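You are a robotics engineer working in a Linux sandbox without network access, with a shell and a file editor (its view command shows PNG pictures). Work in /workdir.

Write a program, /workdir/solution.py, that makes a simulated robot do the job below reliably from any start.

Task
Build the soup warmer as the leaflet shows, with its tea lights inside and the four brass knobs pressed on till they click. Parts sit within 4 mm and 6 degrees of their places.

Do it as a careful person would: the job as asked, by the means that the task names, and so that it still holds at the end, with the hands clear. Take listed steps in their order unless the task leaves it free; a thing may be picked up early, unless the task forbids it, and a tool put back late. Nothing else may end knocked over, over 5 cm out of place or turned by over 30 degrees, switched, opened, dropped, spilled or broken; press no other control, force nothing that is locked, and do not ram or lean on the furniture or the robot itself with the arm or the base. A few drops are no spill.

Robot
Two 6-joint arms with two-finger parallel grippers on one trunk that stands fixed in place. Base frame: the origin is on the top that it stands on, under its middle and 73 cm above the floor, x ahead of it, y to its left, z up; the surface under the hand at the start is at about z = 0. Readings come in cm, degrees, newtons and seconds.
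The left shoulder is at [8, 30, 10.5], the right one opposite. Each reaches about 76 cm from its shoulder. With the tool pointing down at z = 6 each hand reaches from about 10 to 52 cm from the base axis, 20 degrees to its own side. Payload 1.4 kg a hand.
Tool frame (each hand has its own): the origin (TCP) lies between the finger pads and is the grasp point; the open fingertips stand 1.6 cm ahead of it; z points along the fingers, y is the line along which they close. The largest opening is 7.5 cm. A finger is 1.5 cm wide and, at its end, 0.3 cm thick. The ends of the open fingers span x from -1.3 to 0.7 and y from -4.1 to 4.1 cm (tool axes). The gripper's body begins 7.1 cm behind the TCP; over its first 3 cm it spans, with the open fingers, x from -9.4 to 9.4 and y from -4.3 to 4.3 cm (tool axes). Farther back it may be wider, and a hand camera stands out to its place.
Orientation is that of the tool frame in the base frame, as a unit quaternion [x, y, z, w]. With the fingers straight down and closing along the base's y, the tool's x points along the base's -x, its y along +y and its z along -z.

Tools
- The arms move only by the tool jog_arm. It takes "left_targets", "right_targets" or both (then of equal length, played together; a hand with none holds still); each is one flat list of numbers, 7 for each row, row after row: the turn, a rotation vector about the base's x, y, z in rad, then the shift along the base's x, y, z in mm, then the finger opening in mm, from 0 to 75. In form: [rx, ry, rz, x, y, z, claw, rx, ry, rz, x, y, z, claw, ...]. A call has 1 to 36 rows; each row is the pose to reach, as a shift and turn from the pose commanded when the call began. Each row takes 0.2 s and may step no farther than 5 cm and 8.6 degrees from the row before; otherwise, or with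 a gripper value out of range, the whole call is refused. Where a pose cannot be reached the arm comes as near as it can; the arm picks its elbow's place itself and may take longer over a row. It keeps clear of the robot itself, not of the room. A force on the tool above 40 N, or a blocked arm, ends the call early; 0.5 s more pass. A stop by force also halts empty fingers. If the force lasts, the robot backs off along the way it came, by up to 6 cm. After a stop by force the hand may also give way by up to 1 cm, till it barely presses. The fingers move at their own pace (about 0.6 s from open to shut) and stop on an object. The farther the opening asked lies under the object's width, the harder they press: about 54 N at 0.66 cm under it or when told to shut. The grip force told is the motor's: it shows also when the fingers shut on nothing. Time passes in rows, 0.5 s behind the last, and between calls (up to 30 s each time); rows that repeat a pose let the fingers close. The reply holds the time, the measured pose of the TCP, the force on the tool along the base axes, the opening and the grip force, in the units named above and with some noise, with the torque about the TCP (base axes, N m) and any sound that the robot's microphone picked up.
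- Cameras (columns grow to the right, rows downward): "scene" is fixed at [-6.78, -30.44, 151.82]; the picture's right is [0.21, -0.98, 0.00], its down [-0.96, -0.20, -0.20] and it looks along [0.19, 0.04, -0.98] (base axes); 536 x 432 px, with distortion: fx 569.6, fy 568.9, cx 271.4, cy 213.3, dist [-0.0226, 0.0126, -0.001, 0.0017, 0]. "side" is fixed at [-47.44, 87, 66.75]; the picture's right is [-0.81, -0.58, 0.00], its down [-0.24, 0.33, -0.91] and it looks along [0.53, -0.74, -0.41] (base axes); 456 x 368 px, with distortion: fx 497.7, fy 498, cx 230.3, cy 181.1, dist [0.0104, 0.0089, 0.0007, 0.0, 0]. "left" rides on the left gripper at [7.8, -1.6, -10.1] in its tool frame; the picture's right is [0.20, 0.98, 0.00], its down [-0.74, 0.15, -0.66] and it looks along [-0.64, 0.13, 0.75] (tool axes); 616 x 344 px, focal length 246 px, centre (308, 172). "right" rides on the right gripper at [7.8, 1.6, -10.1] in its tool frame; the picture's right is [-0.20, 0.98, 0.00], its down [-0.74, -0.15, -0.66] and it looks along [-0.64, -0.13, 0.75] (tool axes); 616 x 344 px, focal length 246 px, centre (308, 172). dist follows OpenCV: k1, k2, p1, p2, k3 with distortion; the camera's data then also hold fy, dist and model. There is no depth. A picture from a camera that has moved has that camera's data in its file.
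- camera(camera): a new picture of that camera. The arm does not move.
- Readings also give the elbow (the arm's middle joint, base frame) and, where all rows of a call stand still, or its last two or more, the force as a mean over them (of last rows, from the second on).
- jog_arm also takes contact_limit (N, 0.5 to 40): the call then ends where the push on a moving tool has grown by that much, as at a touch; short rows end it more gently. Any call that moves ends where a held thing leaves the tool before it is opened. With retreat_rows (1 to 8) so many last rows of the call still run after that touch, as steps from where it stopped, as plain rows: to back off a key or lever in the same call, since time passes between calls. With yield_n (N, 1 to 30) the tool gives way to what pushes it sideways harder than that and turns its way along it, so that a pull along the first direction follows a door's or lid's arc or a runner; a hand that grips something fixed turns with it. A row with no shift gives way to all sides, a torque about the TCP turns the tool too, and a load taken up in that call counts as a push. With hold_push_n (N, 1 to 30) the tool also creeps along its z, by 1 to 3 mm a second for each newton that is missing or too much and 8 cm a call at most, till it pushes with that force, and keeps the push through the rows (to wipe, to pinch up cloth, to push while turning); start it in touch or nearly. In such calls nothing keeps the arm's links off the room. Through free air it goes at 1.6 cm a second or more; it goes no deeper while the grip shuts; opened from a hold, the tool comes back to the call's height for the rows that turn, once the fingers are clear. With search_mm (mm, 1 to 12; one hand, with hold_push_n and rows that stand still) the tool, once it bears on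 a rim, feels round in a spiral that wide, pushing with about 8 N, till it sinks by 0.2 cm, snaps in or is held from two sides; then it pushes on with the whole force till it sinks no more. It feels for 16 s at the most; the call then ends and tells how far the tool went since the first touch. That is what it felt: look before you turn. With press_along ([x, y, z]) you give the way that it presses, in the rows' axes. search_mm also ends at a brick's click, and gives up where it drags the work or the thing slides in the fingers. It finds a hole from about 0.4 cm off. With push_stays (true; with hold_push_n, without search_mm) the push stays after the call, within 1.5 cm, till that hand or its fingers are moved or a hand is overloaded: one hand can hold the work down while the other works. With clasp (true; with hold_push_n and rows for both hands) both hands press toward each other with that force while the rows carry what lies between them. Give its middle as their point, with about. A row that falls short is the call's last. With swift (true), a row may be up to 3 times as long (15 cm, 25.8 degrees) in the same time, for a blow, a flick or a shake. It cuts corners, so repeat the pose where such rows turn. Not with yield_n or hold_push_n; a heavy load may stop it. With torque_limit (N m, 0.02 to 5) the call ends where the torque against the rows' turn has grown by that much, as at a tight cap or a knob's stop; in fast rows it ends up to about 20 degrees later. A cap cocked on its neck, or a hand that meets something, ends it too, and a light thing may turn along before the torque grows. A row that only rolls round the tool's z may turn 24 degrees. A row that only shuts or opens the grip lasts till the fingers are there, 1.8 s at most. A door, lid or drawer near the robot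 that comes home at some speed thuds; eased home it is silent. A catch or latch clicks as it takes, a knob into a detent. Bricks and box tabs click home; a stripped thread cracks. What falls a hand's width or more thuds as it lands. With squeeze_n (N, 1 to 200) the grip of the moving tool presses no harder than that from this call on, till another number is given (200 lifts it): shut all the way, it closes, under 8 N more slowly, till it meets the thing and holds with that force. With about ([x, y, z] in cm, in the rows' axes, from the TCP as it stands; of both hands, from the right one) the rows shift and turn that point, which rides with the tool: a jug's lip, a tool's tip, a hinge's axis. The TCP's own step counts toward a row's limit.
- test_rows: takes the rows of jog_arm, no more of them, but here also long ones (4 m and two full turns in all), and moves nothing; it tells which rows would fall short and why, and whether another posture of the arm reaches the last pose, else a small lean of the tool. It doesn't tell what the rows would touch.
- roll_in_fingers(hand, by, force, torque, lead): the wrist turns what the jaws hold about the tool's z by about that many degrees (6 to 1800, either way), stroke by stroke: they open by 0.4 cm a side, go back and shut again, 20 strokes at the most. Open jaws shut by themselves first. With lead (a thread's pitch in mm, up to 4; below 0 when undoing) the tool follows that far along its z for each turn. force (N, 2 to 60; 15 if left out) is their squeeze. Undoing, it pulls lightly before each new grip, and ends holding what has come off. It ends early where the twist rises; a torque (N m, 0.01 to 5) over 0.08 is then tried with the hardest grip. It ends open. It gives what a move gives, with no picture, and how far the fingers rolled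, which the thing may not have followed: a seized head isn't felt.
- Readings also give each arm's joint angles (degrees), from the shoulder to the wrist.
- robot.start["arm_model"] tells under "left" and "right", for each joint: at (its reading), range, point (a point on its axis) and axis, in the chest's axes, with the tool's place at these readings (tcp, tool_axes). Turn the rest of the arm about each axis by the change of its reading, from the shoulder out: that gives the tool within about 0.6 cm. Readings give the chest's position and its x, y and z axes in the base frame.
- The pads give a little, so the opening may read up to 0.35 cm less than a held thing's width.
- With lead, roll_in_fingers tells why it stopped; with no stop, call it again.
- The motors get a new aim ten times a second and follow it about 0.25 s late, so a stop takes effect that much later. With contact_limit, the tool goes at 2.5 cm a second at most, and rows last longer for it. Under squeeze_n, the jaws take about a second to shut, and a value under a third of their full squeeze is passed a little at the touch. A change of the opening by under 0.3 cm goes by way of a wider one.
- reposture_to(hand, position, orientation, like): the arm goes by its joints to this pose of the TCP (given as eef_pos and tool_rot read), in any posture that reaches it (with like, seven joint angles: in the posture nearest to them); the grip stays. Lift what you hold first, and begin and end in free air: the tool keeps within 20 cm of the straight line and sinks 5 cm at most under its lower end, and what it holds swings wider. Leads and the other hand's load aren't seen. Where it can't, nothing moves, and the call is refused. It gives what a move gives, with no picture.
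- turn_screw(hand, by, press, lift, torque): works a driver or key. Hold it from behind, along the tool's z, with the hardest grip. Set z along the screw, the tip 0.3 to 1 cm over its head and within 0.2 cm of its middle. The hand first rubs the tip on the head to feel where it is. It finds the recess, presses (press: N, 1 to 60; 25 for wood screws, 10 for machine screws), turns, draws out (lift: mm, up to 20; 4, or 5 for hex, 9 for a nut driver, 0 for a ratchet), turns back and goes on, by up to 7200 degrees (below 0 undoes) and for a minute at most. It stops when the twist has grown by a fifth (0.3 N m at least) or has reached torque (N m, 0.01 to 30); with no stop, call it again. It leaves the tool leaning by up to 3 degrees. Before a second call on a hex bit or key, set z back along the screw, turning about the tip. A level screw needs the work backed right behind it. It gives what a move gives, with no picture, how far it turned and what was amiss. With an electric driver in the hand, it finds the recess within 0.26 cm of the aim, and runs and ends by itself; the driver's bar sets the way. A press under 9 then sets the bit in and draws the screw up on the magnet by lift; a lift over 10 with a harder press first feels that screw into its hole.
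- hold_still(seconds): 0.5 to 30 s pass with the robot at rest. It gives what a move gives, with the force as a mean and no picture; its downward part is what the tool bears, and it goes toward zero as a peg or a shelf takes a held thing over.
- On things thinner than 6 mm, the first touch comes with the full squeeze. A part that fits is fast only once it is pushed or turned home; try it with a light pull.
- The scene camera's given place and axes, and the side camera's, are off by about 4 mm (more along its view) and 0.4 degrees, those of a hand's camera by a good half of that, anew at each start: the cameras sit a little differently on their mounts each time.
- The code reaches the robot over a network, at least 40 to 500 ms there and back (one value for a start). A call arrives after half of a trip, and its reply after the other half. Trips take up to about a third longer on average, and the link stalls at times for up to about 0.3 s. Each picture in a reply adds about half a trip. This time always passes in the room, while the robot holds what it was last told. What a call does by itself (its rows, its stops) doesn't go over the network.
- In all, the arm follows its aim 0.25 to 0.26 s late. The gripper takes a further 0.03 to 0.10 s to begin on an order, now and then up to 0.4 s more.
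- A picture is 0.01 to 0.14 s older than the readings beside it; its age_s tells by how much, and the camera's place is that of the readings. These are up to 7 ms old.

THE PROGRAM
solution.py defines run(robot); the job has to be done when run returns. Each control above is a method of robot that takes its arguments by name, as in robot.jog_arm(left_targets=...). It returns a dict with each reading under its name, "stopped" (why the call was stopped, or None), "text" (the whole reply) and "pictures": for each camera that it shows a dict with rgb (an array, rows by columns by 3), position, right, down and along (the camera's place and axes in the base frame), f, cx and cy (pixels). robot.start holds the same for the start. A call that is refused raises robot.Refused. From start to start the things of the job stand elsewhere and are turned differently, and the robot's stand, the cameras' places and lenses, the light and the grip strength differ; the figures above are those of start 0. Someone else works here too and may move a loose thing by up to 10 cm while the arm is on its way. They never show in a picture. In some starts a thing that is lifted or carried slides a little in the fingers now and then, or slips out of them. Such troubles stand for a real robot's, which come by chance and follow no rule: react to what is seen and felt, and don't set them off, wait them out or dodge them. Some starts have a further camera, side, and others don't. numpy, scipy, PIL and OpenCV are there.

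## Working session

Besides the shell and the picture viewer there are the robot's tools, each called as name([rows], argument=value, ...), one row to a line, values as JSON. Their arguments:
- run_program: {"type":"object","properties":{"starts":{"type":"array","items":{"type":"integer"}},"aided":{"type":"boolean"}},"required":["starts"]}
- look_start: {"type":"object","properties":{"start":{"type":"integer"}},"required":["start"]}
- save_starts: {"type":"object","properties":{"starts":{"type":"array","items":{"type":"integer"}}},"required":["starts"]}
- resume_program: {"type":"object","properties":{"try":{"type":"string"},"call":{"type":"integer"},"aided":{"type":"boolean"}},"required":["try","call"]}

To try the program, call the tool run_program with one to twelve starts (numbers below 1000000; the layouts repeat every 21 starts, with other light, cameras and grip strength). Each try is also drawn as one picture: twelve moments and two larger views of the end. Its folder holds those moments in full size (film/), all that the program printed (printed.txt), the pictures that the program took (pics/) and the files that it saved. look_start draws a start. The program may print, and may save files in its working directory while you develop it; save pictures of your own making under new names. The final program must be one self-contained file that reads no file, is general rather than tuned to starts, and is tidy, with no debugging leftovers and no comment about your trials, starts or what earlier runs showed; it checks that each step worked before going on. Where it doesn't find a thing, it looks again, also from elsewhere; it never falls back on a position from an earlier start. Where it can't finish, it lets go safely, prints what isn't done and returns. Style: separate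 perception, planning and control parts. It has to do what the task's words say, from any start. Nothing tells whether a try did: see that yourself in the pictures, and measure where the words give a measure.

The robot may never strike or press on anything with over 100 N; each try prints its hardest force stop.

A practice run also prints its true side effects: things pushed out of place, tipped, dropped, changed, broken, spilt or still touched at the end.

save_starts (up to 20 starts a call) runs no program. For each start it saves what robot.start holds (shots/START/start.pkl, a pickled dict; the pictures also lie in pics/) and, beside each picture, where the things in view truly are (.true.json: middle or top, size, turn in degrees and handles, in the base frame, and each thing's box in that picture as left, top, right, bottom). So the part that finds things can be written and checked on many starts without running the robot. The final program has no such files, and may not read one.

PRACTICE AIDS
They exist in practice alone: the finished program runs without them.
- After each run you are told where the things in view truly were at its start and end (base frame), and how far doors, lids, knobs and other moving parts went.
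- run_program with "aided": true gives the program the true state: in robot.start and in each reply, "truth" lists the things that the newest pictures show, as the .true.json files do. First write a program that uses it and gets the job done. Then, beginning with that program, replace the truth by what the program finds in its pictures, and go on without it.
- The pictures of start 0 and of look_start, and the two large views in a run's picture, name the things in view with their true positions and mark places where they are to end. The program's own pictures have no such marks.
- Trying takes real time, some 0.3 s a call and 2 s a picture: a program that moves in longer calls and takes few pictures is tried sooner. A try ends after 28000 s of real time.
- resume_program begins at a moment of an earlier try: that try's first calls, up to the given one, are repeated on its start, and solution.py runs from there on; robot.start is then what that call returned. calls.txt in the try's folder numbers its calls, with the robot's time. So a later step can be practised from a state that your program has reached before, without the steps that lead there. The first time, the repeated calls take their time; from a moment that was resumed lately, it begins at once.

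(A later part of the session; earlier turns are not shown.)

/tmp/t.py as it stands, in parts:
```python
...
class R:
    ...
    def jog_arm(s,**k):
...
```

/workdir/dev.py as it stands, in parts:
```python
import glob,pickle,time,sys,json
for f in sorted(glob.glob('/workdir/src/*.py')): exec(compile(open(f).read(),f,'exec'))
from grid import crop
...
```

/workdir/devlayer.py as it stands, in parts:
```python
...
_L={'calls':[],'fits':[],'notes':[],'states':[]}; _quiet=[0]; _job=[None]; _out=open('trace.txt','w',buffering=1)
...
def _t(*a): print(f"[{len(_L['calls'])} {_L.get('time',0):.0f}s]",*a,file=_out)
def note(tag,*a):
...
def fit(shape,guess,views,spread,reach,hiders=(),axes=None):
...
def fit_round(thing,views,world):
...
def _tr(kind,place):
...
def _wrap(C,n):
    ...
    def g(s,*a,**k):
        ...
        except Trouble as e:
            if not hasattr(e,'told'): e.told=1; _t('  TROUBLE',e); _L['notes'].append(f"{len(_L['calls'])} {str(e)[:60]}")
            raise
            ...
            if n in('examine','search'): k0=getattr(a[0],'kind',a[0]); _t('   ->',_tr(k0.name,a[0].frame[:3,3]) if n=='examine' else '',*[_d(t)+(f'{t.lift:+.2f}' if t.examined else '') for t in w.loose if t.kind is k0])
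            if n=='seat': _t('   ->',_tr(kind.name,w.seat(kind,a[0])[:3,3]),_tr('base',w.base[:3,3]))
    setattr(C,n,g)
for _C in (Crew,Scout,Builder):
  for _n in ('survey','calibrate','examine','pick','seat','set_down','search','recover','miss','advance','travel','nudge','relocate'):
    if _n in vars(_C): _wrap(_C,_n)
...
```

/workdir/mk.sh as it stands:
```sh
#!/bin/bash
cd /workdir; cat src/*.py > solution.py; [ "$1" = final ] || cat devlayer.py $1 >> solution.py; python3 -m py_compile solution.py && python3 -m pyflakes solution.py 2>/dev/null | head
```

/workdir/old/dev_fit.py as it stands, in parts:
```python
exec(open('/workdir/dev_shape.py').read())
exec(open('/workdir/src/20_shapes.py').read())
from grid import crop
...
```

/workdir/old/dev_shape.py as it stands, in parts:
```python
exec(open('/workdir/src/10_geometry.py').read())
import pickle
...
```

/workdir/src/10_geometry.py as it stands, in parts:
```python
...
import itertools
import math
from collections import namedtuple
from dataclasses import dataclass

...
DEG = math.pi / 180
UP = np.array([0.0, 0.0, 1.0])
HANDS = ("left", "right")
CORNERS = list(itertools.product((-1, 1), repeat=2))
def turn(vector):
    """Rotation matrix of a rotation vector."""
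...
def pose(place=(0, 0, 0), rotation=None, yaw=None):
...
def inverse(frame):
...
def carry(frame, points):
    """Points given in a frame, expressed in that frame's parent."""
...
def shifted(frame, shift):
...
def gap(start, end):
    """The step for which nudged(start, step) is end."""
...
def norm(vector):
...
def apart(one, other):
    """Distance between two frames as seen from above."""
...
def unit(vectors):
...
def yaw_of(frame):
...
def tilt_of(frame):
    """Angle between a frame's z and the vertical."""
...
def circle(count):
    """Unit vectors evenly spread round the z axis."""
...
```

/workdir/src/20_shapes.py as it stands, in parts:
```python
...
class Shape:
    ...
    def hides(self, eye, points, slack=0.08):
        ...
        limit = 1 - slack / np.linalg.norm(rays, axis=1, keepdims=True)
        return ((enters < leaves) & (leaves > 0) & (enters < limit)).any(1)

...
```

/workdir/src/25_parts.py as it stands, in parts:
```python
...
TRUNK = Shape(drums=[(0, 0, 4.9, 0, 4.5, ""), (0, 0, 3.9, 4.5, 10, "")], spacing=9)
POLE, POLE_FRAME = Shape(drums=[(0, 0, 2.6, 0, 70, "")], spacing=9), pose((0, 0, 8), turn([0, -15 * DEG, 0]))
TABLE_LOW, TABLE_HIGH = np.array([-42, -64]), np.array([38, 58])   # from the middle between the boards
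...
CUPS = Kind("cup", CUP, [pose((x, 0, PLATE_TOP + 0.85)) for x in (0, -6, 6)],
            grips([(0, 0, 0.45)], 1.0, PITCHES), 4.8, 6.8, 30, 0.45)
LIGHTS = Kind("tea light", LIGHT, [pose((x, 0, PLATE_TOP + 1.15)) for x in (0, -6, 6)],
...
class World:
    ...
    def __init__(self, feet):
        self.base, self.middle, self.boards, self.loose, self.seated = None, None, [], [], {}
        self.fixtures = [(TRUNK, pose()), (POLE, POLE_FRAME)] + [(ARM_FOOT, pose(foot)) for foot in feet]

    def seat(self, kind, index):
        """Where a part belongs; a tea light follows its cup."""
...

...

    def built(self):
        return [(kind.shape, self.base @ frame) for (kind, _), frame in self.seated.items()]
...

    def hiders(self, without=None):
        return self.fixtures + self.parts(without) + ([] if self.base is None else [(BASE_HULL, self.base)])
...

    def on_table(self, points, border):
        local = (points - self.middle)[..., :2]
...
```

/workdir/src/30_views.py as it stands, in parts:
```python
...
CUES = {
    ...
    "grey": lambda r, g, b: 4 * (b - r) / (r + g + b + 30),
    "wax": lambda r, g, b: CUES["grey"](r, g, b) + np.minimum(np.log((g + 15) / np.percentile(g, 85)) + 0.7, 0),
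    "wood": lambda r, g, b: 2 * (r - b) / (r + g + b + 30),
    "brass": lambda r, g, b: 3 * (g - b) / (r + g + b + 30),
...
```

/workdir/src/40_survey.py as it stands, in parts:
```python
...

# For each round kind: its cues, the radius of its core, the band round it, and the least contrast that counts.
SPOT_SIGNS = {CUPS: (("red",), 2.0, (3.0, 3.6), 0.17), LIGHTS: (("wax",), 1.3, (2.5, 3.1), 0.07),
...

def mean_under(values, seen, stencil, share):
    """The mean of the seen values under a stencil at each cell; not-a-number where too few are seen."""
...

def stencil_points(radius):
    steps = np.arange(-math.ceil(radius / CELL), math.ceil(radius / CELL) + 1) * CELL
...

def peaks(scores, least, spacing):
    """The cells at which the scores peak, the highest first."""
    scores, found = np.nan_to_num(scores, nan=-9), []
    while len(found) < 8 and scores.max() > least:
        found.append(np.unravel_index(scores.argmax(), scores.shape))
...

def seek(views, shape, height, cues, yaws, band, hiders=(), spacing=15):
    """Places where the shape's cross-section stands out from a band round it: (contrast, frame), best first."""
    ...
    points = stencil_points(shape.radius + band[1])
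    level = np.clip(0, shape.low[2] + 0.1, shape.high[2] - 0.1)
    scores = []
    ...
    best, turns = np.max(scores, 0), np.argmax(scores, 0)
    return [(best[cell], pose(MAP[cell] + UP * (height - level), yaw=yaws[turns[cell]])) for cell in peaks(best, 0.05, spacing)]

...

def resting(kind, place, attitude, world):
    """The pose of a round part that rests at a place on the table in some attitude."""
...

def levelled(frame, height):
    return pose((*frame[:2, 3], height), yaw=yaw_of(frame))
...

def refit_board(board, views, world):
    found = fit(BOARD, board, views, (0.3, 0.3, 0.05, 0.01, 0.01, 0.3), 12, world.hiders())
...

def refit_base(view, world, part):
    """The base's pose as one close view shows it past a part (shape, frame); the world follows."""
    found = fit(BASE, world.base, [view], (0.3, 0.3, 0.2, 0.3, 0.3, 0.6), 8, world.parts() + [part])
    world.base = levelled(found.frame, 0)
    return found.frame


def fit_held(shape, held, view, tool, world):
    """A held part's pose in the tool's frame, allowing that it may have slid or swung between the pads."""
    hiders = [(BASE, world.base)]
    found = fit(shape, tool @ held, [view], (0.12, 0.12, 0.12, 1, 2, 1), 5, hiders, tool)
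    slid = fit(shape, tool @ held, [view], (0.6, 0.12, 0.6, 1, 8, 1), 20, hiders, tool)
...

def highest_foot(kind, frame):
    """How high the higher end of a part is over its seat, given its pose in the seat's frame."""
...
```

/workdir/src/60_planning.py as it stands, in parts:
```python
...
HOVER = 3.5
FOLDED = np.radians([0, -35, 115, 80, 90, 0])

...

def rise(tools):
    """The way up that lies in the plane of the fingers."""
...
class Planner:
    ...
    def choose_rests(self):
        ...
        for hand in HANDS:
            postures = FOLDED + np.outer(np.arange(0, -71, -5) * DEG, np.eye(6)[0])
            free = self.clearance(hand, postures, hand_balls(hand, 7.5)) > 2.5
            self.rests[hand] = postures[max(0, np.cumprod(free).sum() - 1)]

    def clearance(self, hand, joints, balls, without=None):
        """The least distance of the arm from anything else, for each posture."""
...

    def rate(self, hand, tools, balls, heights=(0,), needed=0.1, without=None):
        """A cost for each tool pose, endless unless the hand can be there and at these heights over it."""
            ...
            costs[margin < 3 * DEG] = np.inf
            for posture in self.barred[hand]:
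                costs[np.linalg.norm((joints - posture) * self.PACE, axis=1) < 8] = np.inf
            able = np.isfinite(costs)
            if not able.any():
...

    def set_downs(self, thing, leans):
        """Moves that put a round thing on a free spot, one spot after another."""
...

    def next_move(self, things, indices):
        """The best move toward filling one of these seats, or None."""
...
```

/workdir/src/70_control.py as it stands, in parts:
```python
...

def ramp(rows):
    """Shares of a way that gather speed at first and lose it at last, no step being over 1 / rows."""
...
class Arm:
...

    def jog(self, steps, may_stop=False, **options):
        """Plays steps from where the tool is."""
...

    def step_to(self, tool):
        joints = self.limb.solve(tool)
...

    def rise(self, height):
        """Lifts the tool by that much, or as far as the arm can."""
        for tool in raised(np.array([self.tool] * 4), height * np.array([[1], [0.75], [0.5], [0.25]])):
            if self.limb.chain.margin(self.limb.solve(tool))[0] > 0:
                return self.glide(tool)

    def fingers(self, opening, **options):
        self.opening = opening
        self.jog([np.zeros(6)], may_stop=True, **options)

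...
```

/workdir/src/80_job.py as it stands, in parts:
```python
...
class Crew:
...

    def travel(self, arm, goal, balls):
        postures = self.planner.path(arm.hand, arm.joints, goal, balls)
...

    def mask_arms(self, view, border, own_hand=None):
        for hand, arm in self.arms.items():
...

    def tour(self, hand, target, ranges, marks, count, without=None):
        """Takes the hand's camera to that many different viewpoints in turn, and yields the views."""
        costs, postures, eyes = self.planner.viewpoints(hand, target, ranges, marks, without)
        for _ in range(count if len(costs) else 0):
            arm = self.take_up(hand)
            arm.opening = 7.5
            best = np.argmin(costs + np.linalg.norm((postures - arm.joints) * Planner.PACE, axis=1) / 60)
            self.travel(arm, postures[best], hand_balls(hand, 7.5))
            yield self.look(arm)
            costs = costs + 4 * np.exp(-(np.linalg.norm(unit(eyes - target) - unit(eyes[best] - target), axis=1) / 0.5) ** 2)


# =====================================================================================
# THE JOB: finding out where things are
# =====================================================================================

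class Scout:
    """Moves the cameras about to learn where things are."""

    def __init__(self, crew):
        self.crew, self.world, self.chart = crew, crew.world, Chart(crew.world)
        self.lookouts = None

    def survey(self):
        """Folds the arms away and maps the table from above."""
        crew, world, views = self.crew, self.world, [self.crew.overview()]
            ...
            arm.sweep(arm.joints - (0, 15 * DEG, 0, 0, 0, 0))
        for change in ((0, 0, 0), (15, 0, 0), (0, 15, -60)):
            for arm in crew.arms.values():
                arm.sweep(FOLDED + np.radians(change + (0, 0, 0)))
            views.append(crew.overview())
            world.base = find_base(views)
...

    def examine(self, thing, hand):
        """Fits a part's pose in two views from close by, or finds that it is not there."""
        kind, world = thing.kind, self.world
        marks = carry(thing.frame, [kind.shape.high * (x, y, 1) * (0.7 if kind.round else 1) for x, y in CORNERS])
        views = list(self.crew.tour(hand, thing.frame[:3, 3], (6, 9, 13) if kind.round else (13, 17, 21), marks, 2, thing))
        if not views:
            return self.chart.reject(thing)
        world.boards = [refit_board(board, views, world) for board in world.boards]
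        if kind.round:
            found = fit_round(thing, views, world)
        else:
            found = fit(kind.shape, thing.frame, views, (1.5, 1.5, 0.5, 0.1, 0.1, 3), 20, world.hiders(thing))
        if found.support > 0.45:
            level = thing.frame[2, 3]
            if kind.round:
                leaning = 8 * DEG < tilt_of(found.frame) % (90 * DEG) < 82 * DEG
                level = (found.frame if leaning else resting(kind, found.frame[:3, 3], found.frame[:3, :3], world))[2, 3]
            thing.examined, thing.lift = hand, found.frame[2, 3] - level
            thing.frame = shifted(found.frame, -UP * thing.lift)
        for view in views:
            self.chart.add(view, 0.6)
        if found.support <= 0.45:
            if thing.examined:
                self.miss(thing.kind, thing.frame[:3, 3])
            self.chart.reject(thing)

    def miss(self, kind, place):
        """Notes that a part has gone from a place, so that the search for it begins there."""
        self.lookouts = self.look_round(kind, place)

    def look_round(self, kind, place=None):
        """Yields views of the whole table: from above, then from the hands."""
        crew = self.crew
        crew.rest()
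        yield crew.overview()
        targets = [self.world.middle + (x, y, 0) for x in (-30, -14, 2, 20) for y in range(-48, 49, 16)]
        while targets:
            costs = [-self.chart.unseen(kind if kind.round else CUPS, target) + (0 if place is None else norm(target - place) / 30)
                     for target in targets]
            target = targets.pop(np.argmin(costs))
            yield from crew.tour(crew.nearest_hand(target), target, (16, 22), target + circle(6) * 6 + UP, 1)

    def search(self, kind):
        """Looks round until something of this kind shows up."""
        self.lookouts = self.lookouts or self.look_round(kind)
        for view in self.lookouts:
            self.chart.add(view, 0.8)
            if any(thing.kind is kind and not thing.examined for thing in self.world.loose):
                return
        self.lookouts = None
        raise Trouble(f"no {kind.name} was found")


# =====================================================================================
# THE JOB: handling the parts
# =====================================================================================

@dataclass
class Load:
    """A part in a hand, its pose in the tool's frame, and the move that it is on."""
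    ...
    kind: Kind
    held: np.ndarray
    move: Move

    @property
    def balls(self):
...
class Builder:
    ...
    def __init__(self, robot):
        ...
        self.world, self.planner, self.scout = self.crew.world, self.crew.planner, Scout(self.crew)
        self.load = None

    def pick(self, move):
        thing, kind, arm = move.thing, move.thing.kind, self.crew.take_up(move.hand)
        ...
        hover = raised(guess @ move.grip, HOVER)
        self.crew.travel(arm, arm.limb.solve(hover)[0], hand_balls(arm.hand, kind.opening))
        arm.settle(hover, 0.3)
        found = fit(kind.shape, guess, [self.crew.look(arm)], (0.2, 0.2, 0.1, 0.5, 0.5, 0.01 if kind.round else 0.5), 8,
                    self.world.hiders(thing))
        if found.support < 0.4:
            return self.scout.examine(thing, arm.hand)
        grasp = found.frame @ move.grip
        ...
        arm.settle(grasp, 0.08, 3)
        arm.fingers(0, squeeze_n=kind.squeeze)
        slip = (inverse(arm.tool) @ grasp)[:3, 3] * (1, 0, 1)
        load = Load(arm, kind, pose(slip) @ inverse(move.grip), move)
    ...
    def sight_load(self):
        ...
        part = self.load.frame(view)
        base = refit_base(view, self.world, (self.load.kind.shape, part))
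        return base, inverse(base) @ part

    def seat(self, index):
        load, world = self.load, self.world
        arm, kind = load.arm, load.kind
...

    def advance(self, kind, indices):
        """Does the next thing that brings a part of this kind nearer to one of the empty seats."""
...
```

```bash
cd /workdir; cat > ed.py <<'E'
def sub(path,*pairs):
    p='/workdir/src/'+path if not path.endswith('layer.py') and '/' not in path else path; s=open(p).read()
    for a,b in zip(pairs[::2],pairs[1::2]):
        if isinstance(a,tuple):
            i=s.index(a[0]); j=s.index(a[1],i) if a[1] else len(s); s=s[:i]+b+s[j:]
        else:
            assert s.count(a)==1,(s.count(a),a); s=s.replace(a,b)
    open(p,'w').write(s)
E
python3 - <<'E'
from ed import sub
sub('10_geometry.py','import math\n','import math\nimport re\n')
sub('20_shapes.py','((enters < leaves) & (leaves > 0) & (enters < limit))','((enters < leaves) & (enters > 0) & (enters < limit))')
sub('25_parts.py',
'POLE, POLE_FRAME = Shape(drums=[(0, 0, 2.6, 0, 70, "")], spacing=9), pose((0, 0, 8), turn([0, -15 * DEG, 0]))',
'POLE = Shape(drums=[(0, 0, 2.6, 0, 60, ""), (2.2, 0, 8.5, 52, 66, "")], spacing=9)\nPOLE_FRAME = pose((0, 0, 8), turn([0, -15 * DEG, 0]))',
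'grips([(0, 0, 0.45)], 1.0, PITCHES)','grips([(0, 0, 0.55)], 1.0, PITCHES)',
'''        self.base, self.middle, self.boards, self.loose, self.seated = None, None, [], [], {}
        self.fixtures = [(TRUNK''','''        self.base, self.middle, self.boards, self.fixtures, self.loose, self.seated = None, None, [], [], [], {}
        self.body = [(TRUNK''',
('    def hiders(self','    def on_table'),'''    def furnishings(self, without=None):
        return self.fixtures + self.parts(without) + [(BASE_HULL, self.base)]

    def hiders(self, without=None):
        return self.body + self.furnishings(without)

    def obstacles(self, without=None):
        return self.furnishings(without) + [(BOARD, frame) for frame in self.boards] + [(KEEP_OUT, pose(self.middle))]

''')
sub('30_views.py','''    "wax": lambda r, g, b: CUES["grey"](r, g, b) + np.minimum(np.log((g + 15) / np.percentile(g, 85)) + 0.7, 0),\n''','')
sub('40_survey.py',
('# For each round kind: its cues','def mean_under'),'''# What marks a round kind out: the weights of log red, green and blue in its cue, five radii from its core
# outward, the cue's fall across its edge, the unevenness that it may have, and its excess over the table.
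Sign = namedtuple("Sign", "weights radii fall unevenness excess least")
SIGNS = {CUPS: Sign((1, -1, 0), (1.2, 1.6, 2.0, 2.6, 3.2), 0.25, 2, 0.3, 0.55),
         LIGHTS: Sign((-2.5, 0, 3.5), (0.7, 1.1, 1.5, 1.9, 2.3), 0.15, 0.3, 0, 0.7),
         KNOBS: Sign((0, 1, -1), (0, 0.3, 0.6, 1.3, 1.8), 0.25, 2, 0.3, 0.7)}


def lay_flat(view, image, heights, hiders=()):
    """A map of an image of the view as if all things lay at these heights, and where on it the view can tell."""
    points = MAP + UP * np.asarray(heights)[..., None]
    steep = np.linalg.norm((points - view.eye)[..., :2], axis=-1) < 1.5 * (view.eye[2] - points[..., 2])
    seen = np.zeros(MAP.shape[:2], bool)
    seen[steep] = view.sees(points[steep], hiders)
    return sample(image, view.project(points)), seen


''',
('def stencil_points','def peaks'),'',
'len(found) < 8','len(found) < 10',
('def seek(','    level = np.clip'),'''def seek(views, shape, height, cue, yaws, band, spacing=15):
    """Poses at which the shape's cross-section at a height stands out from a band round it, the best first."""
    layers = [lay_flat(view, view.cue(cue), height) for view in views]
    seen = sum(layer[1].astype(np.float32) for layer in layers)
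    values, seen = sum(layer[0] * layer[1] for layer in layers) / np.maximum(seen, 1), np.minimum(seen, 1)
    reach = math.ceil((shape.radius + band[1]) / CELL)
    points = np.mgrid[-reach:reach + 1, -reach:reach + 1, 0:1][..., 0].transpose(1, 2, 0) * CELL
''',
('    return [(best[cell], pose','def resting'),'''    return [pose(MAP[cell] + UP * (height - level), yaw=yaws[turns[cell]]) for cell in peaks(best, 0.05, spacing)]


def find(views, shape, guesses, hiders=()):
    """The level pose near one of the first guesses at which the shape's edges show best, or None."""
    fits = [fit(shape, guess, views, (1, 1, 0.01, 0.01, 0.01, 3), 5, hiders) for guess in guesses[:3]]
    fits = [found for found in fits if found.support > 0.55 and found.count > 120]
    return max(fits, key=lambda found: found.support).frame if fits else None


def spot_scores(logs, bare, sign):
    """How much each cell of a map of log colours looks like the middle of a round part.

    Bare marks the cells of the table itself. The score is not-a-number where too little is seen.
    """
    values, rays = logs @ np.float32(sign.weights), []
    for way in circle(12):
        core, inner, edge, beyond, outer = (
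            cv2.warpAffine(values, np.c_[np.eye(2), -way[1::-1] * radius / CELL], values.shape[::-1], borderValue=np.nan)
            for radius in sign.radii)
        fall = np.fmax(edge - outer, (inner + edge - beyond - outer) / 2)
        rays.append(np.clip(fall / sign.fall, -0.5, 1) - np.minimum(abs(core - inner) / sign.unevenness, 1))
    count = np.isfinite(rays).sum(0)
    scores = np.nansum(rays, 0) / np.sqrt(12 * np.where(count < 7, np.nan, count))
    if bare.sum() > 300:
        cores = mean_under(np.nan_to_num(values), np.float32(np.isfinite(values)), np.ones((5, 5)), 0.01)
        scores -= np.clip((np.median(values[bare]) + sign.excess - cores) / 0.3, 0, 1)
    return scores


class Chart:
    """Keeps the world's list of round parts up to date with every picture of the table."""

    def __init__(self, world):
        self.world, self.rejected, self.lenience = world, [], 0
        self.scores = {kind: np.full(MAP.shape[:2], np.nan) for kind in SIGNS}

    def add(self, view, trust):
        """Blends a view in; trust is its share against what was seen before."""
        world, ground = self.world, self.world.ground(MAP)
        hiders = [solid for solid in world.hiders() if not isinstance(solid[0], Lathe)] + world.built()
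        colours, seen = lay_flat(view, view.colours, ground + 1.5, hiders)
        seen &= world.on_table(MAP, 0.5)
        logs = np.where(seen[..., None], np.log(np.maximum(colours, 0) + 15), np.float32(np.nan))
        for kind, old in self.scores.items():
            if world.empty_seats(kind):
                new = np.where(world.on_table(MAP, 2), spot_scores(logs, seen & (ground == 0), SIGNS[kind]), np.nan)
                self.scores[kind] = np.where(np.isnan(old), new, np.where(np.isnan(new), old, old + trust * (new - old)))
        self.list_spots()

    def forget(self, thing):
        """Notes that a part is not at its place any more."""
        self.world.loose = [other for other in self.world.loose if other is not thing]
        if thing.kind.round:
            self.scores[thing.kind][np.linalg.norm((MAP - thing.frame[:3, 3])[..., :2], axis=-1) < 1.8] = 0
            self.list_spots()

    def reject(self, thing):
        """Notes that a spot turned out to hold no such part; the second time it is given up."""
        self.rejected.append(thing)
        self.forget(thing)

    def unseen(self, kind, place):
        """The share of the table round a place that no picture has shown."""
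        near = (np.linalg.norm(MAP - place, axis=-1) < 12) & self.world.on_table(MAP, 2)
        return np.isnan(self.scores[kind][near]).mean()

    def list_spots(self):
        """Lists the likeliest spots of each kind, as many as there are parts still to be found."""
        world = self.world
        world.loose = [thing for thing in world.loose if thing.examined or not thing.kind.round]
        for kind, scores in self.scores.items():
            for cell in peaks(scores, SIGNS[kind].least - self.lenience, 2.5):
                frame = resting(kind, MAP[cell], np.eye(3), world)
                room = min(shape.distance(carry(inverse(other), frame[None, :3, 3]))[0] for shape, other in world.hiders())
                misses = sum(thing.kind is kind and apart(frame, thing.frame) < 2.5 for thing in self.rejected)
                if room > 0.4 * kind.shape.high[0] and misses < 2 and len(world.of_kind(kind)) < len(world.empty_seats(kind)):
                    world.loose.append(Thing(kind, frame))


''',
('def levelled','def refit_board'),'''def fit_level(thing, views, world):
    """Fits a tile or the grate, which rests level near where it was seen."""
    shape, hiders = thing.kind.shape, world.hiders(thing)
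    rough = fit(shape, thing.frame, views, (1.5, 1.5, 0.01, 0.01, 0.01, 3), 20, hiders)
    return fit(shape, rough.frame, views, (0.3, 0.3, 0.3, 0.3, 0.3, 1), 5, hiders)


def levelled(frame, height):
    return pose((*frame[:2, 3], height), yaw=yaw_of(frame))


def find_base(views):
    """The base's pose as the views show it, or None."""
    guesses = seek(views, BASE_HULL, 1.3, "dark", np.arange(0, 180, 6) * DEG, (0.6, 2))
    return find(views, BASE, [levelled(guess, 0) for guess in guesses])


def find_grate(views):
    return find(views, GRATE, seek(views, GRATE, 2.4, "grey", np.arange(0, 180, 3) * DEG, (0.5, 1.4)))


def find_stock(views, world):
    """Enters the grate, the rack of tiles, the boards under them and the leaflet; tells whether all were found."""
    grate = find_grate(views)
    rack = find(views, RACK, seek(views, RACK, 3.7, "grey", np.arange(-120, -59, 3) * DEG, (1.7, 2.5)))
    if grate is None or rack is None:
        return False
    world.loose.append(Thing(GRATES, grate))
    world.loose += [Thing(LONG_TILES if half > 7 else SHORT_TILES, rack @ pose((x, y, 0))) for x, y, half in RACK_PLACES]
    world.boards = [fit(BOARD, pose((frame[0, 3] - 6, frame[1, 3], 0)), views, (0.5, 0.5, 0.01, 0.01, 0.01, 1), 3).frame
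                    for frame in (grate, rack)]
    world.middle = (world.boards[0][:3, 3] + world.boards[1][:3, 3]) / 2
    world.fixtures = [(CLIPS, rack), (LEAFLET, pose(world.middle + (15.5, 0, 0), LEAFLET_LEAN))]
    return True


''',
('def refit_base','def fit_held'),'''def refit_base(view, world, part):
    """The base's pose as one close view shows it past a part (shape, frame), or None; the world follows."""
    for spread, reach in ((0.3, 8), (1, 20)):
        found = fit(BASE, world.base, [view], np.array([1, 1, 0.7, 1, 1, 2]) * spread, reach, world.parts() + [part])
        if found.support > 0.45:
            world.base = levelled(found.frame, 0)
            return found.frame
    return None


''',
('def highest_foot',None),'''def shows_seated(view, world, kind, seat):
    """Whether a view shows a part of this kind at a seat, which is given in the base's frame."""
    base = refit_base(view, world, (kind.shape, world.base @ seat))
    if base is None:
        return False
    found = fit(kind.shape, base @ seat, [view], (0.2, 0.2, 0.2, 3, 3, 0.01 if kind.round else 1), 8,
                [(BASE, base)] + [solid for solid in world.built() if not isinstance(solid[0], Lathe)])
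    error = gap(base @ seat, found.frame)
    return found.support > 0.55 and found.count > (40 if kind.round else 120) and (
        norm(error[:3]) < 0.3 and norm(error[3:]) < 4.5 * DEG)


def highest_foot(kind, frame):
    """How high the higher end of a part is over its seat, given its pose in the seat's frame."""
    return carry(frame, [kind.shape.high * (x, y, 0) for x, y in CORNERS])[:, 2].max() if not kind.round else frame[2, 3]


''')
sub('25_parts.py','    def built(self):','''    def of_kind(self, kind):
        return [thing for thing in self.loose if thing.kind is kind]

    def built(self):''')
sub('60_planning.py',
'FOLDED = np.radians([0, -35, 115, 80, 90, 0])','FOLDED, RESTING = np.radians([0, -35, 115, 80, 90, 0]), np.radians([0, -20, 100, 85, 90, 0])\nSWIVEL = np.eye(6)[0] * DEG',
'FOLDED + np.outer(np.arange(0, -71, -5) * DEG, np.eye(6)[0])','RESTING + np.outer(np.arange(0, -76, -5), SWIVEL)',
'hand_balls(hand, 7.5)) > 2.5','hand_balls(hand, 7.5)) > 2',
('    def clearance','    def rate'),'''    def self_clearance(self, hand, joints, centres, radii):
        """How far postures are from those in which the robot would meet itself, or has refused to go."""
        count, other = len(radii) - 12, self.limbs[HANDS[hand == "left"]]
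        least = ball_gaps(centres[:, :count], radii[:count], centres[:, count:count + 6], radii[count:count + 6]) - 0.5
        least = np.minimum(least, np.linalg.norm(centres[:, count + 5, :2], axis=1) - 15.5)
        close = np.linalg.norm(centres[:, 0] - other.chain.foot, axis=1) < 45
        if close.any():
            resting, sizes = body_balls(other, self.rests[other.hand][None], hand_balls(other.hand, 7.5)[-38::3])
            least[close] = np.minimum(least[close], ball_gaps(centres[close, ::-2], radii[::-2], resting[0], sizes) - 2.5)
        for posture in self.barred[hand]:
            least = np.minimum(least, 0.5 * np.linalg.norm((joints - posture) * self.PACE, axis=1) - 2.5)
        return least

    def clearance(self, hand, joints, balls, without=None):
        """The least distance of the arm from anything else, for each posture."""
        limb = self.limbs[hand]
        centres, radii = body_balls(limb, joints, balls)
        gaps = centres[..., 2] - radii
        low, high = centres.min((0, 1)), centres.max((0, 1))
        solids = [(shape, limb.stand @ frame, 0.5) for shape, frame in self.world.body]
        for shape, frame, margin in solids + [(*solid, 0) for solid in self.world.obstacles(without)]:
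            middle = frame[:3, 3]
            if norm(np.clip(middle, low, high) - middle) > shape.radius + 2 * self.FAR:
                continue
            local = carry(inverse(frame), centres)
            near = np.maximum(shape.low - local, local - shape.high).max(2) - radii < self.FAR
            if shape is ARM_FOOT:
                near[:, len(balls):] = False
            sizes = np.broadcast_to(radii, near.shape)[near]
            gaps[near] = np.minimum(gaps[near], shape.distance(local[near]) - sizes - margin)
        return np.minimum(np.minimum(self.self_clearance(hand, joints, centres, radii), gaps.min(1)), self.FAR)

''',
'''            for posture in self.barred[hand]:
                costs[np.linalg.norm((joints - posture) * self.PACE, axis=1) < 8] = np.inf
''','',
('    def next_move',None),'''    def best_move(self, things, indices):
        moves = self.direct_moves(things, indices)
        if not things[0].kind.round:
            pairs = [(a.cost + b.cost, a) for a, b in itertools.combinations(moves, 2)
                     if a.thing is not b.thing and a.index != b.index]
            return min(pairs, key=lambda pair: pair[0])[1] if pairs else next(iter(moves), None)
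        for thing in things if not moves or moves[0].cost > 3 else ():
            detour = self.detour(thing, indices)
            if detour:
                return detour if not moves or detour.cost < moves[0].cost - 0.3 else moves[0]
        return next(iter(moves), None)

    def next_move(self, things, indices):
        """The best move toward filling one of these seats, if need be one that brushes past things; or None."""
        for daring in (0, 0.3):
            self.daring = daring
            move = self.best_move(things, indices)
            if move:
                return move
        return None


''')
sub('70_control.py',
('    def jog(','    def step_to'),'''    def targets(self, steps):
        rows = [np.r_[step[3:], 10 * step[:3], 10 * self.opening] for step in steps]
        return {f"{self.hand}_targets": np.ravel(rows).tolist()}

    def jog(self, steps, may_stop=False, **options):
        """Plays steps from where the tool is."""
        try:
            self.reading = self.robot.jog_arm(**self.targets(steps), **options)
        except self.robot.Refused as refusal:
            raise Trouble(f"a move of the {self.hand} arm was refused") from refusal
        self.clicked |= any(sound in str(self.reading.get("heard")) for sound in ("snap", "click"))
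        if self.reading["stopped"] and not may_stop:
            raise Trouble(f"the {self.hand} arm {self.reading['stopped']}")

    def first_refused(self, route):
        """The first posture along a route in which the robot says that it would meet itself, or None."""
        legs = [self.joints, *route]
        postures = np.vstack([np.linspace(a, b, 1 + 36 // len(route))[1:] for a, b in zip(legs, legs[1:])])
        try:
            reply = self.robot.test_rows(**self.targets([gap(self.told, tool) for tool in self.limb.chain.forward(postures)[0]]))
        except self.robot.Refused:
            return None
        row = re.search(r"\\(row (\\d+): the arm would meet", reply["text"])
        return postures[int(row[1]) - 1] if row else None

''',
('    def rise(','    def fingers'),'''    def rise(self, height):
        """Lifts the tool by that much, or as far as the arm can; a part that it leaves behind may halt it once."""
        tools = raised(np.array([self.tool] * 4), height * np.array([[1], [0.75], [0.5], [0.25]]))
        for tool in tools[self.limb.chain.margin(self.limb.solve(tools)) > 0][:1]:
            self.glide(tool, may_stop=True)
            if self.reading["stopped"]:
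                self.glide(tool)

''')
sub('80_job.py',
('    def travel(','    def mask_arms'),'''    def travel(self, arm, goal, balls, onward=()):
        """Goes to a posture by a free way, having made sure that the arm can go on to the onward postures."""
        barred = self.planner.barred[arm.hand]
        for _ in range(4):
            route = self.planner.path(arm.hand, arm.joints, goal, balls)
            refused = goal if route is None else arm.first_refused([*route, *onward])
            if refused is None:
                break
            barred.append(refused)
            if min(norm((refused - posture) * Planner.PACE) for posture in (goal, *onward)) < 5:
                raise NoWay(f"the {arm.hand} arm cannot get to a place")
        for posture in route:
            arm.sweep(posture)
        if not norm(arm.tool[:3, 3] - arm.limb.tool(goal)[:3, 3]) < 2.5:
            barred.append(goal)
            raise Trouble(f"the {arm.hand} arm did not get to a place")

''',
('    def tour(','# ====='),'''    def tour(self, hand, target, ranges, marks, count, without=None):
        """Takes the hand's camera to that many different viewpoints in turn, and yields the views."""
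        costs, postures, eyes = self.planner.viewpoints(hand, target, ranges, marks, without)
        for _ in range(count + 4 if len(costs) else 0):
            arm = self.take_up(hand)
            arm.opening = 7.5
            best = np.argmin(costs + np.linalg.norm((postures - arm.joints) * Planner.PACE, axis=1) / 60)
            costs = costs + 4 * np.exp(-(np.linalg.norm(unit(eyes - target) - unit(eyes[best] - target), axis=1) / 0.5) ** 2)
            try:
                self.travel(arm, postures[best], hand_balls(hand, 7.5))
            except NoWay:
                continue
            yield self.look(arm)
            count -= 1
            if not count:
                return

    def close_views(self, hand, thing, count):
        """Yields views of a part from close by."""
        kind = thing.kind
        marks = carry(thing.frame, [kind.shape.high * (x, y, 1) * (0.7 if kind.round else 1) for x, y in CORNERS])
        return self.tour(hand, thing.frame[:3, 3], (6, 9, 13) if kind.round else (13, 17, 21), marks, count, thing)


''',
'''        for change in ((0, 0, 0), (15, 0, 0), (0, 15, -60)):
            for arm in crew.arms.values():
                arm.sweep(FOLDED + np.radians(change + (0, 0, 0)))
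''','''        for swivel in (0, 35, 60, -15):
            for arm in crew.arms.values():
                arm.sweep(FOLDED + SWIVEL * swivel)
''',
('    def examine(','    def miss('),'''    def examine(self, thing, hand):
        """Fits a part's pose in two views from close by, or finds that it is not there."""
        kind, world = thing.kind, self.world
        views = list(self.crew.close_views(hand, thing, 2))
        if not views:
            return self.chart.reject(thing)
        world.boards = [refit_board(board, views, world) for board in world.boards]
        found = (fit_round if kind.round else fit_level)(thing, views, world)
        there = found.support > 0.55 and found.count > 40
        if there:
            level = thing.frame[2, 3]
            if kind.round:
                leaning = 8 * DEG < tilt_of(found.frame) % (90 * DEG) < 82 * DEG
                level = (found.frame if leaning else resting(kind, found.frame[:3, 3], found.frame[:3, :3], world))[2, 3]
            thing.examined, thing.lift = hand, found.frame[2, 3] - level
            thing.frame = shifted(found.frame, -UP * thing.lift)
        else:
            if thing.examined:
                self.miss(kind, thing.frame[:3, 3])
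            self.chart.reject(thing)
        for view in views:
            self.chart.add(view, 0.6)

    def confirm(self, kind, index, seat, hand):
        """Enters a part as seated if a view shows it so, or else as lying loose."""
        crew, thing = self.crew, Thing(kind, self.world.base @ seat, hand)
        for view in itertools.chain([crew.look(crew.take_up(hand))], crew.close_views(hand, thing, 3)):
            if shows_seated(view, self.world, kind, seat):
                self.world.seated[kind, index] = seat
                return self.chart.list_spots()
        self.world.loose.append(thing)
        self.examine(thing, hand)

    def find_base_anew(self):
        self.crew.rest()
        found = find_base([self.crew.overview()])
        if found is not None:
            self.world.base = min(found @ GRATES.spins, key=lambda frame: norm(gap(self.world.base, frame)[3:]))

''',
('    def search(','# ====='),'''    def search(self, kind):
        """Looks round until something of this kind shows up; after a round in vain, fainter signs count."""
        self.lookouts = self.lookouts or self.look_round(kind)
        for view in self.lookouts:
            self.chart.add(view, 0.85)
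            grate = find_grate([view]) if kind is GRATES else None
            if grate is not None:
                self.world.loose.append(Thing(kind, grate))
            if any(not thing.examined for thing in self.world.of_kind(kind)):
                return
        self.lookouts, self.chart.rejected = None, []
        self.chart.lenience += 0.12
        self.chart.list_spots()
        raise Trouble(f"no {kind.name} was found")


''',
'''    held: np.ndarray
    move: Move
''','''    held: np.ndarray
    move: Move
    seat: np.ndarray = None   # in the base's frame, once the part is over it
''',
'''        self.crew.travel(arm, arm.limb.solve(hover)[0], hand_balls(arm.hand, kind.opening))
''','''        self.crew.travel(arm, arm.limb.solve(hover)[0], hand_balls(arm.hand, kind.opening), arm.limb.solve(guess @ move.grip))
''',
'''        if found.support < 0.4:
            return self.scout.examine''','''        if found.support < 0.45:
            return self.scout.examine''',
'''        arm.fingers(0, squeeze_n=kind.squeeze)
''','''        if norm(arm.step_to(grasp)[:3]) > 0.3:
            self.planner.barred[arm.hand].append(arm.joints)
            arm.rise(HOVER)
            return self.scout.examine(thing, arm.hand)
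        arm.fingers(0, squeeze_n=kind.squeeze)
''',
'''        base = refit_base(view, self.world, (self.load.kind.shape, part))
''','''        base = refit_base(view, self.world, (self.load.kind.shape, part))
        if base is None:
            self.base_lost = True
            raise Trouble("the base is not where it was")
''',
'        self.load = None\n\n    def pick','        self.load, self.base_lost = None, False\n\n    def pick',
('    def seat(self',"    def set_down"),'''    def over_seat(self, base, height, dither=(0, 0)):
        """The tool pose that holds the load at a height over its seat."""
        return base @ self.load.seat @ pose((*dither, height)) @ inverse(self.load.held)

    def line_up(self, base, dither):
        """Steers the load by sight to just over its seat; gives the base's pose as last seen."""
        arm, height = self.load.arm, self.load.kind.entry + 0.4
        for _ in range(3):
            aim = self.over_seat(base, height, dither)
            arm.settle(aim, 0.1)
            base, part = self.sight_load()
            note("over", gap(shifted(self.load.seat, UP * height), part))
            if norm(gap(aim, self.over_seat(base, height, dither))[:3]) < 0.15:
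                break
        arm.settle(self.over_seat(base, height - 0.1, dither))
        return base

    def lower(self, base, dither):
        """Lowers the load into its seat stage by stage; tells whether it was seen to follow all the way."""
        arm, kind = self.load.arm, self.load.kind
        for height in sorted({max(kind.entry - depth, kind.drop - 0.15) for depth in (0.7, 2.2, 9)}, reverse=True):
            aim = self.over_seat(base, height, dither)
            arm.glide(aim, 0.3 if height > kind.entry - 1 else 0.7)
            if arm.step_to(aim)[2] < -0.2:
                arm.glide(aim, 0.3)
            base, part = self.sight_load()
            foot, dither = highest_foot(kind, inverse(self.load.seat) @ part), (0, 0)
            note("in", gap(self.load.seat, part), round(height, 2), round(foot, 2))
            if foot > min(max(height, 0) + 0.6, kind.entry - 0.2):
                return False
        return True

    def seat(self, index):
        load, world = self.load, self.world
        arm, kind = load.arm, load.kind
        self.planner.daring = 0.3
        costs, places = self.planner.seatings(arm.hand, kind, index, inverse(load.held)[None])
        if not np.isfinite(costs[0]):
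            raise Trouble(f"a {kind.name} cannot be seated as it is held")
        goal = places[0] @ inverse(load.held)
        hover = shifted(goal, UP * (kind.entry + 2))
        self.crew.travel(arm, arm.limb.solve(hover)[0], load.balls, arm.limb.solve(goal))
        load.seat, arm.clicked = inverse(world.base) @ places[0], False
        arm.settle(hover, 0.3)
        for dither in self.DITHER:
            if self.lower(self.line_up(self.sight_load()[0], dither), dither):
                break
            arm.glide(self.over_seat(world.base, kind.entry + 0.8), 0.7)
        else:
            raise Trouble(f"a {kind.name} does not go into its seat")
        if kind is KNOBS:
            for force in (22, 30, 30):
                if not arm.clicked:
                    arm.press(force)
            if not arm.clicked:
                raise Trouble("a knob did not click")
        self.let_go(kind.width + 0.8)
        self.scout.confirm(kind, index, load.seat, arm.hand)

    def let_go(self, opening):
        arm, self.load = self.load.arm, None
        arm.fingers(opening)
        arm.rise(HOVER + 0.5)

''',
('    def advance(',None),'''    def advance(self, kind):
        """Does the next thing that brings a part of this kind nearer to one of its empty seats."""
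        things, indices = self.world.of_kind(kind), self.world.empty_seats(kind)
        unknown = [thing for thing in things if not thing.examined]
        move = self.planner.next_move(things, indices) if things else None
        if move is None and unknown:
            self.scout.examine(unknown[0], self.crew.nearest_hand(unknown[0].frame[:3, 3]))
        elif move is None and len(things) < len(indices):
            self.scout.search(kind)
        elif move is None:
            raise Trouble(f"a {kind.name} lies where it cannot be gripped")
        elif move.thing.examined != move.hand:
            self.scout.examine(move.thing, move.hand)
        else:
            self.pick(move)
            if self.load and move.index is None:
                self.set_down(move.place)
            elif self.load:
                self.seat(move.index)

    def recover(self):
        """After a setback: backs off, and puts back what is held or looks what has become of it."""
        arm, load = self.crew.active, self.load
        if load and load.gripped:
            arm.rise(max(HOVER, load.kind.entry + 1))
            self.set_down(shifted(load.move.pick, UP * 0.1))
        elif load:
            self.let_go(load.kind.width + 0.8)
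            self.scout.miss(load.kind, arm.tool[:3, 3] * (1, 1, 0))
            if load.seat is not None and load.kind is not KNOBS:
                self.scout.confirm(load.kind, load.move.index, load.seat, arm.hand)
        elif arm:
            arm.rise(HOVER)
        if self.base_lost:
            self.base_lost = False
            self.scout.find_base_anew()

    def fill(self, kind):
        """Seats all parts of a kind, or gives up after too many setbacks."""
        setbacks, step = [], self.advance
        self.scout.lookouts, self.scout.chart.lenience = None, 0
        for _ in range(20 * len(kind.seats)):
            if not self.world.empty_seats(kind):
                return
            try:
                if step:
                    self.advance(kind)
                else:
                    self.recover()
                step = True
            except NoWay:
                step = not self.load
            except Trouble as trouble:
                step = False
                setbacks.append(trouble)
                if len(setbacks) > 6:
                    raise
        raise Trouble(f"a {kind.name} took too many tries")

    def build(self):
        self.scout.survey()
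        self.scout.calibrate()
        for kind in BUILD_ORDER:
            self.fill(kind)

    def stand_down(self):
        """Sets down what may still be held, and takes the hands away."""
        for step in (self.recover, self.crew.rest) if self.load else (self.crew.rest,):
            try:
                step()
            except Trouble as trouble:
                print(f"While standing down: {trouble}.")


def run(robot):
    builder = Builder(robot)
    try:
        builder.build()
    except Trouble as trouble:
        missing = [f"{len(builder.world.empty_seats(kind))} x {kind.name}" for kind in BUILD_ORDER if builder.world.empty_seats(kind)]
        print(f"Not done, because {trouble}. Still to be fitted: {', '.join(missing)}.")
    builder.stand_down()
''')
sub('80_job.py','setbacks, step = [], self.advance','setbacks, step = [], True')
sub('70_control.py','def ramp(','''class NoWay(Trouble):
    """A move was found to be impossible before it began."""


def ramp(''')
sub('/workdir/devlayer.py',
"            else:\n                x=[","            elif n=='test_rows':\n                if 'every row' not in r['text']: _t('   ? ',r['text'][r['text'].find('(row'):][:70])\n            else:\n                x=[",
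"'advance','travel','nudge','relocate'):","'advance','travel','nudge','relocate','confirm','find_base_anew'):",
"if n=='seat': _t(","if n=='seat': _t(","_tr('base',w.base[:3,3]))\n    setattr","'SEATED' if (kind,a[0]) in w.seated else 'NOT')\n    setattr",
"_L['notes'].append(f","isinstance(e,NoWay) or _L['notes'].append(f")
E
./mk.sh; grep -n "w.fixtures\|solids" devworld.py chartdata.py show.py
cat > t_exam.py <<'E'
exec(open('show.py').read())
TN={'CUP':'candle cup','LIGHT':'tea light','KNOB':'brass corner knob'}; KK={'CUP':CUPS,'LIGHT':LIGHTS,'KNOB':KNOBS}
class W:
    def __init__(s,H,w): s.H=H; s.boards=w['boards']; s.base=w['base']
    hiders=lambda s,t:s.H
    ground=World.ground
res=[]
for run in sorted(glob.glob(f'runs/{sys.argv[1]}*')):
    run=run[5:]; L=load(run); nf=0
    for i,f in enumerate(L['fits']):
        if f['reach'] is None and f['shape']==sys.argv[2]:
            T=[t for c in L['calls'][max(0,f['n']-12):f['n']] for t in c[2].get('truth',[]) if t['name']==TN[f['shape']] and norm(np.array(t['centre'][:2])-f['guess'][:2,3])<2.6]
            if not T:
                nf+=1
                if nf>8: continue
            _,S,V,H=parts(run,L,i); F=fit_round(Thing(KK[f['shape']],f['guess']),V,W(H,[s for s in L['states'] if s[0]<=f['n']][-1][2]))
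            res.append((bool(T),round(F.support,2),F.count,round(tilt_of(F.frame)/DEG),T[-1]['tilt'] if T else None,run[9:],i))
print('true',[r[1:] for r in sorted(r for r in res if r[0])][:12],len([r for r in res if r[0]])); print('false',[r[1:] for r in sorted((r for r in res if not r[0]),reverse=True)][:10])
E
export OMP_NUM_THREADS=1; python3 t_exam.py 011 LIGHT | sed 's/np.float64//g' & python3 t_exam.py 011 CUP | sed 's/np.float64//g'; wait
```

```text
devworld.py:9:    w.fixtures+=[(LEAFLET,pose([g['centre'][0]+9.5,(g['centre'][1]+tl['centre'][1])/2,0],LEAFLET_LEAN)),(CLIPS,rack)]
chartdata.py:5:    w=World([]); w.base,w.middle,w.boards=ws['base'],ws['middle'],list(ws['boards']); w.fixtures=[(globals()[a],b) for a,b in ws['fixtures']]
true [((0.47), 374, 0, 0, '13', 36), ((0.49), 374, 10, 0, '8', 61), ((0.51), 374, 0, 0, '13', 19), ((0.51), 374, 0, 0, '8', 21), ((0.56), 374, 0, 0, '12', 56), ((0.6), 374, 0, 0, '4', 20), ((0.6), 374, 5, 0, '5', 19), ((0.63), 374, 0, 0, '1', 19), ((0.64), 374, 0, 0, '10', 42), ((0.64), 374, 8, 0, '12', 36), ((0.66), 374, 0, 0, '13', 53), ((0.75), 374, 3, 0, '0', 56)] 37
false []
true [((0.56), 160, 2, 0, '10', 111), ((0.57), 160, 3, 0, '1', 142), ((0.58), 160, 0, 0, '12', 167), ((0.58), 160, 5, 0, '10', 115), ((0.59), 160, 3, 0, '8', 165), ((0.59), 160, 3, 0, '8', 246), ((0.6), 160, 4, 0, '8', 189), ((0.61), 160, 2, 0, '10', 174), ((0.61), 160, 3, 0, '8', 101), ((0.61), 160, 3, 0, '8', 145), ((0.61), 160, 4, 0, '8', 201), ((0.62), 160, 3, 0, '8', 157)] 49
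false [((0.59), 36, 74, None, '12', 99), ((0.55), 35, 77, None, '2', 185), ((0.53), 54, 0, None, '2', 170), ((0.44), 99, 42, None, '2', 173), ((0.42), 80, 42, None, '5', 79), ((0.41), 81, 32, None, '13', 85), ((0.38), 147, 49, None, '10', 135), ((0.38), 87, 22, None, '1', 139), ((0.36), 129, 33, None, '12', 105), ((0.33), 155, 65, None, '1', 124)]
```

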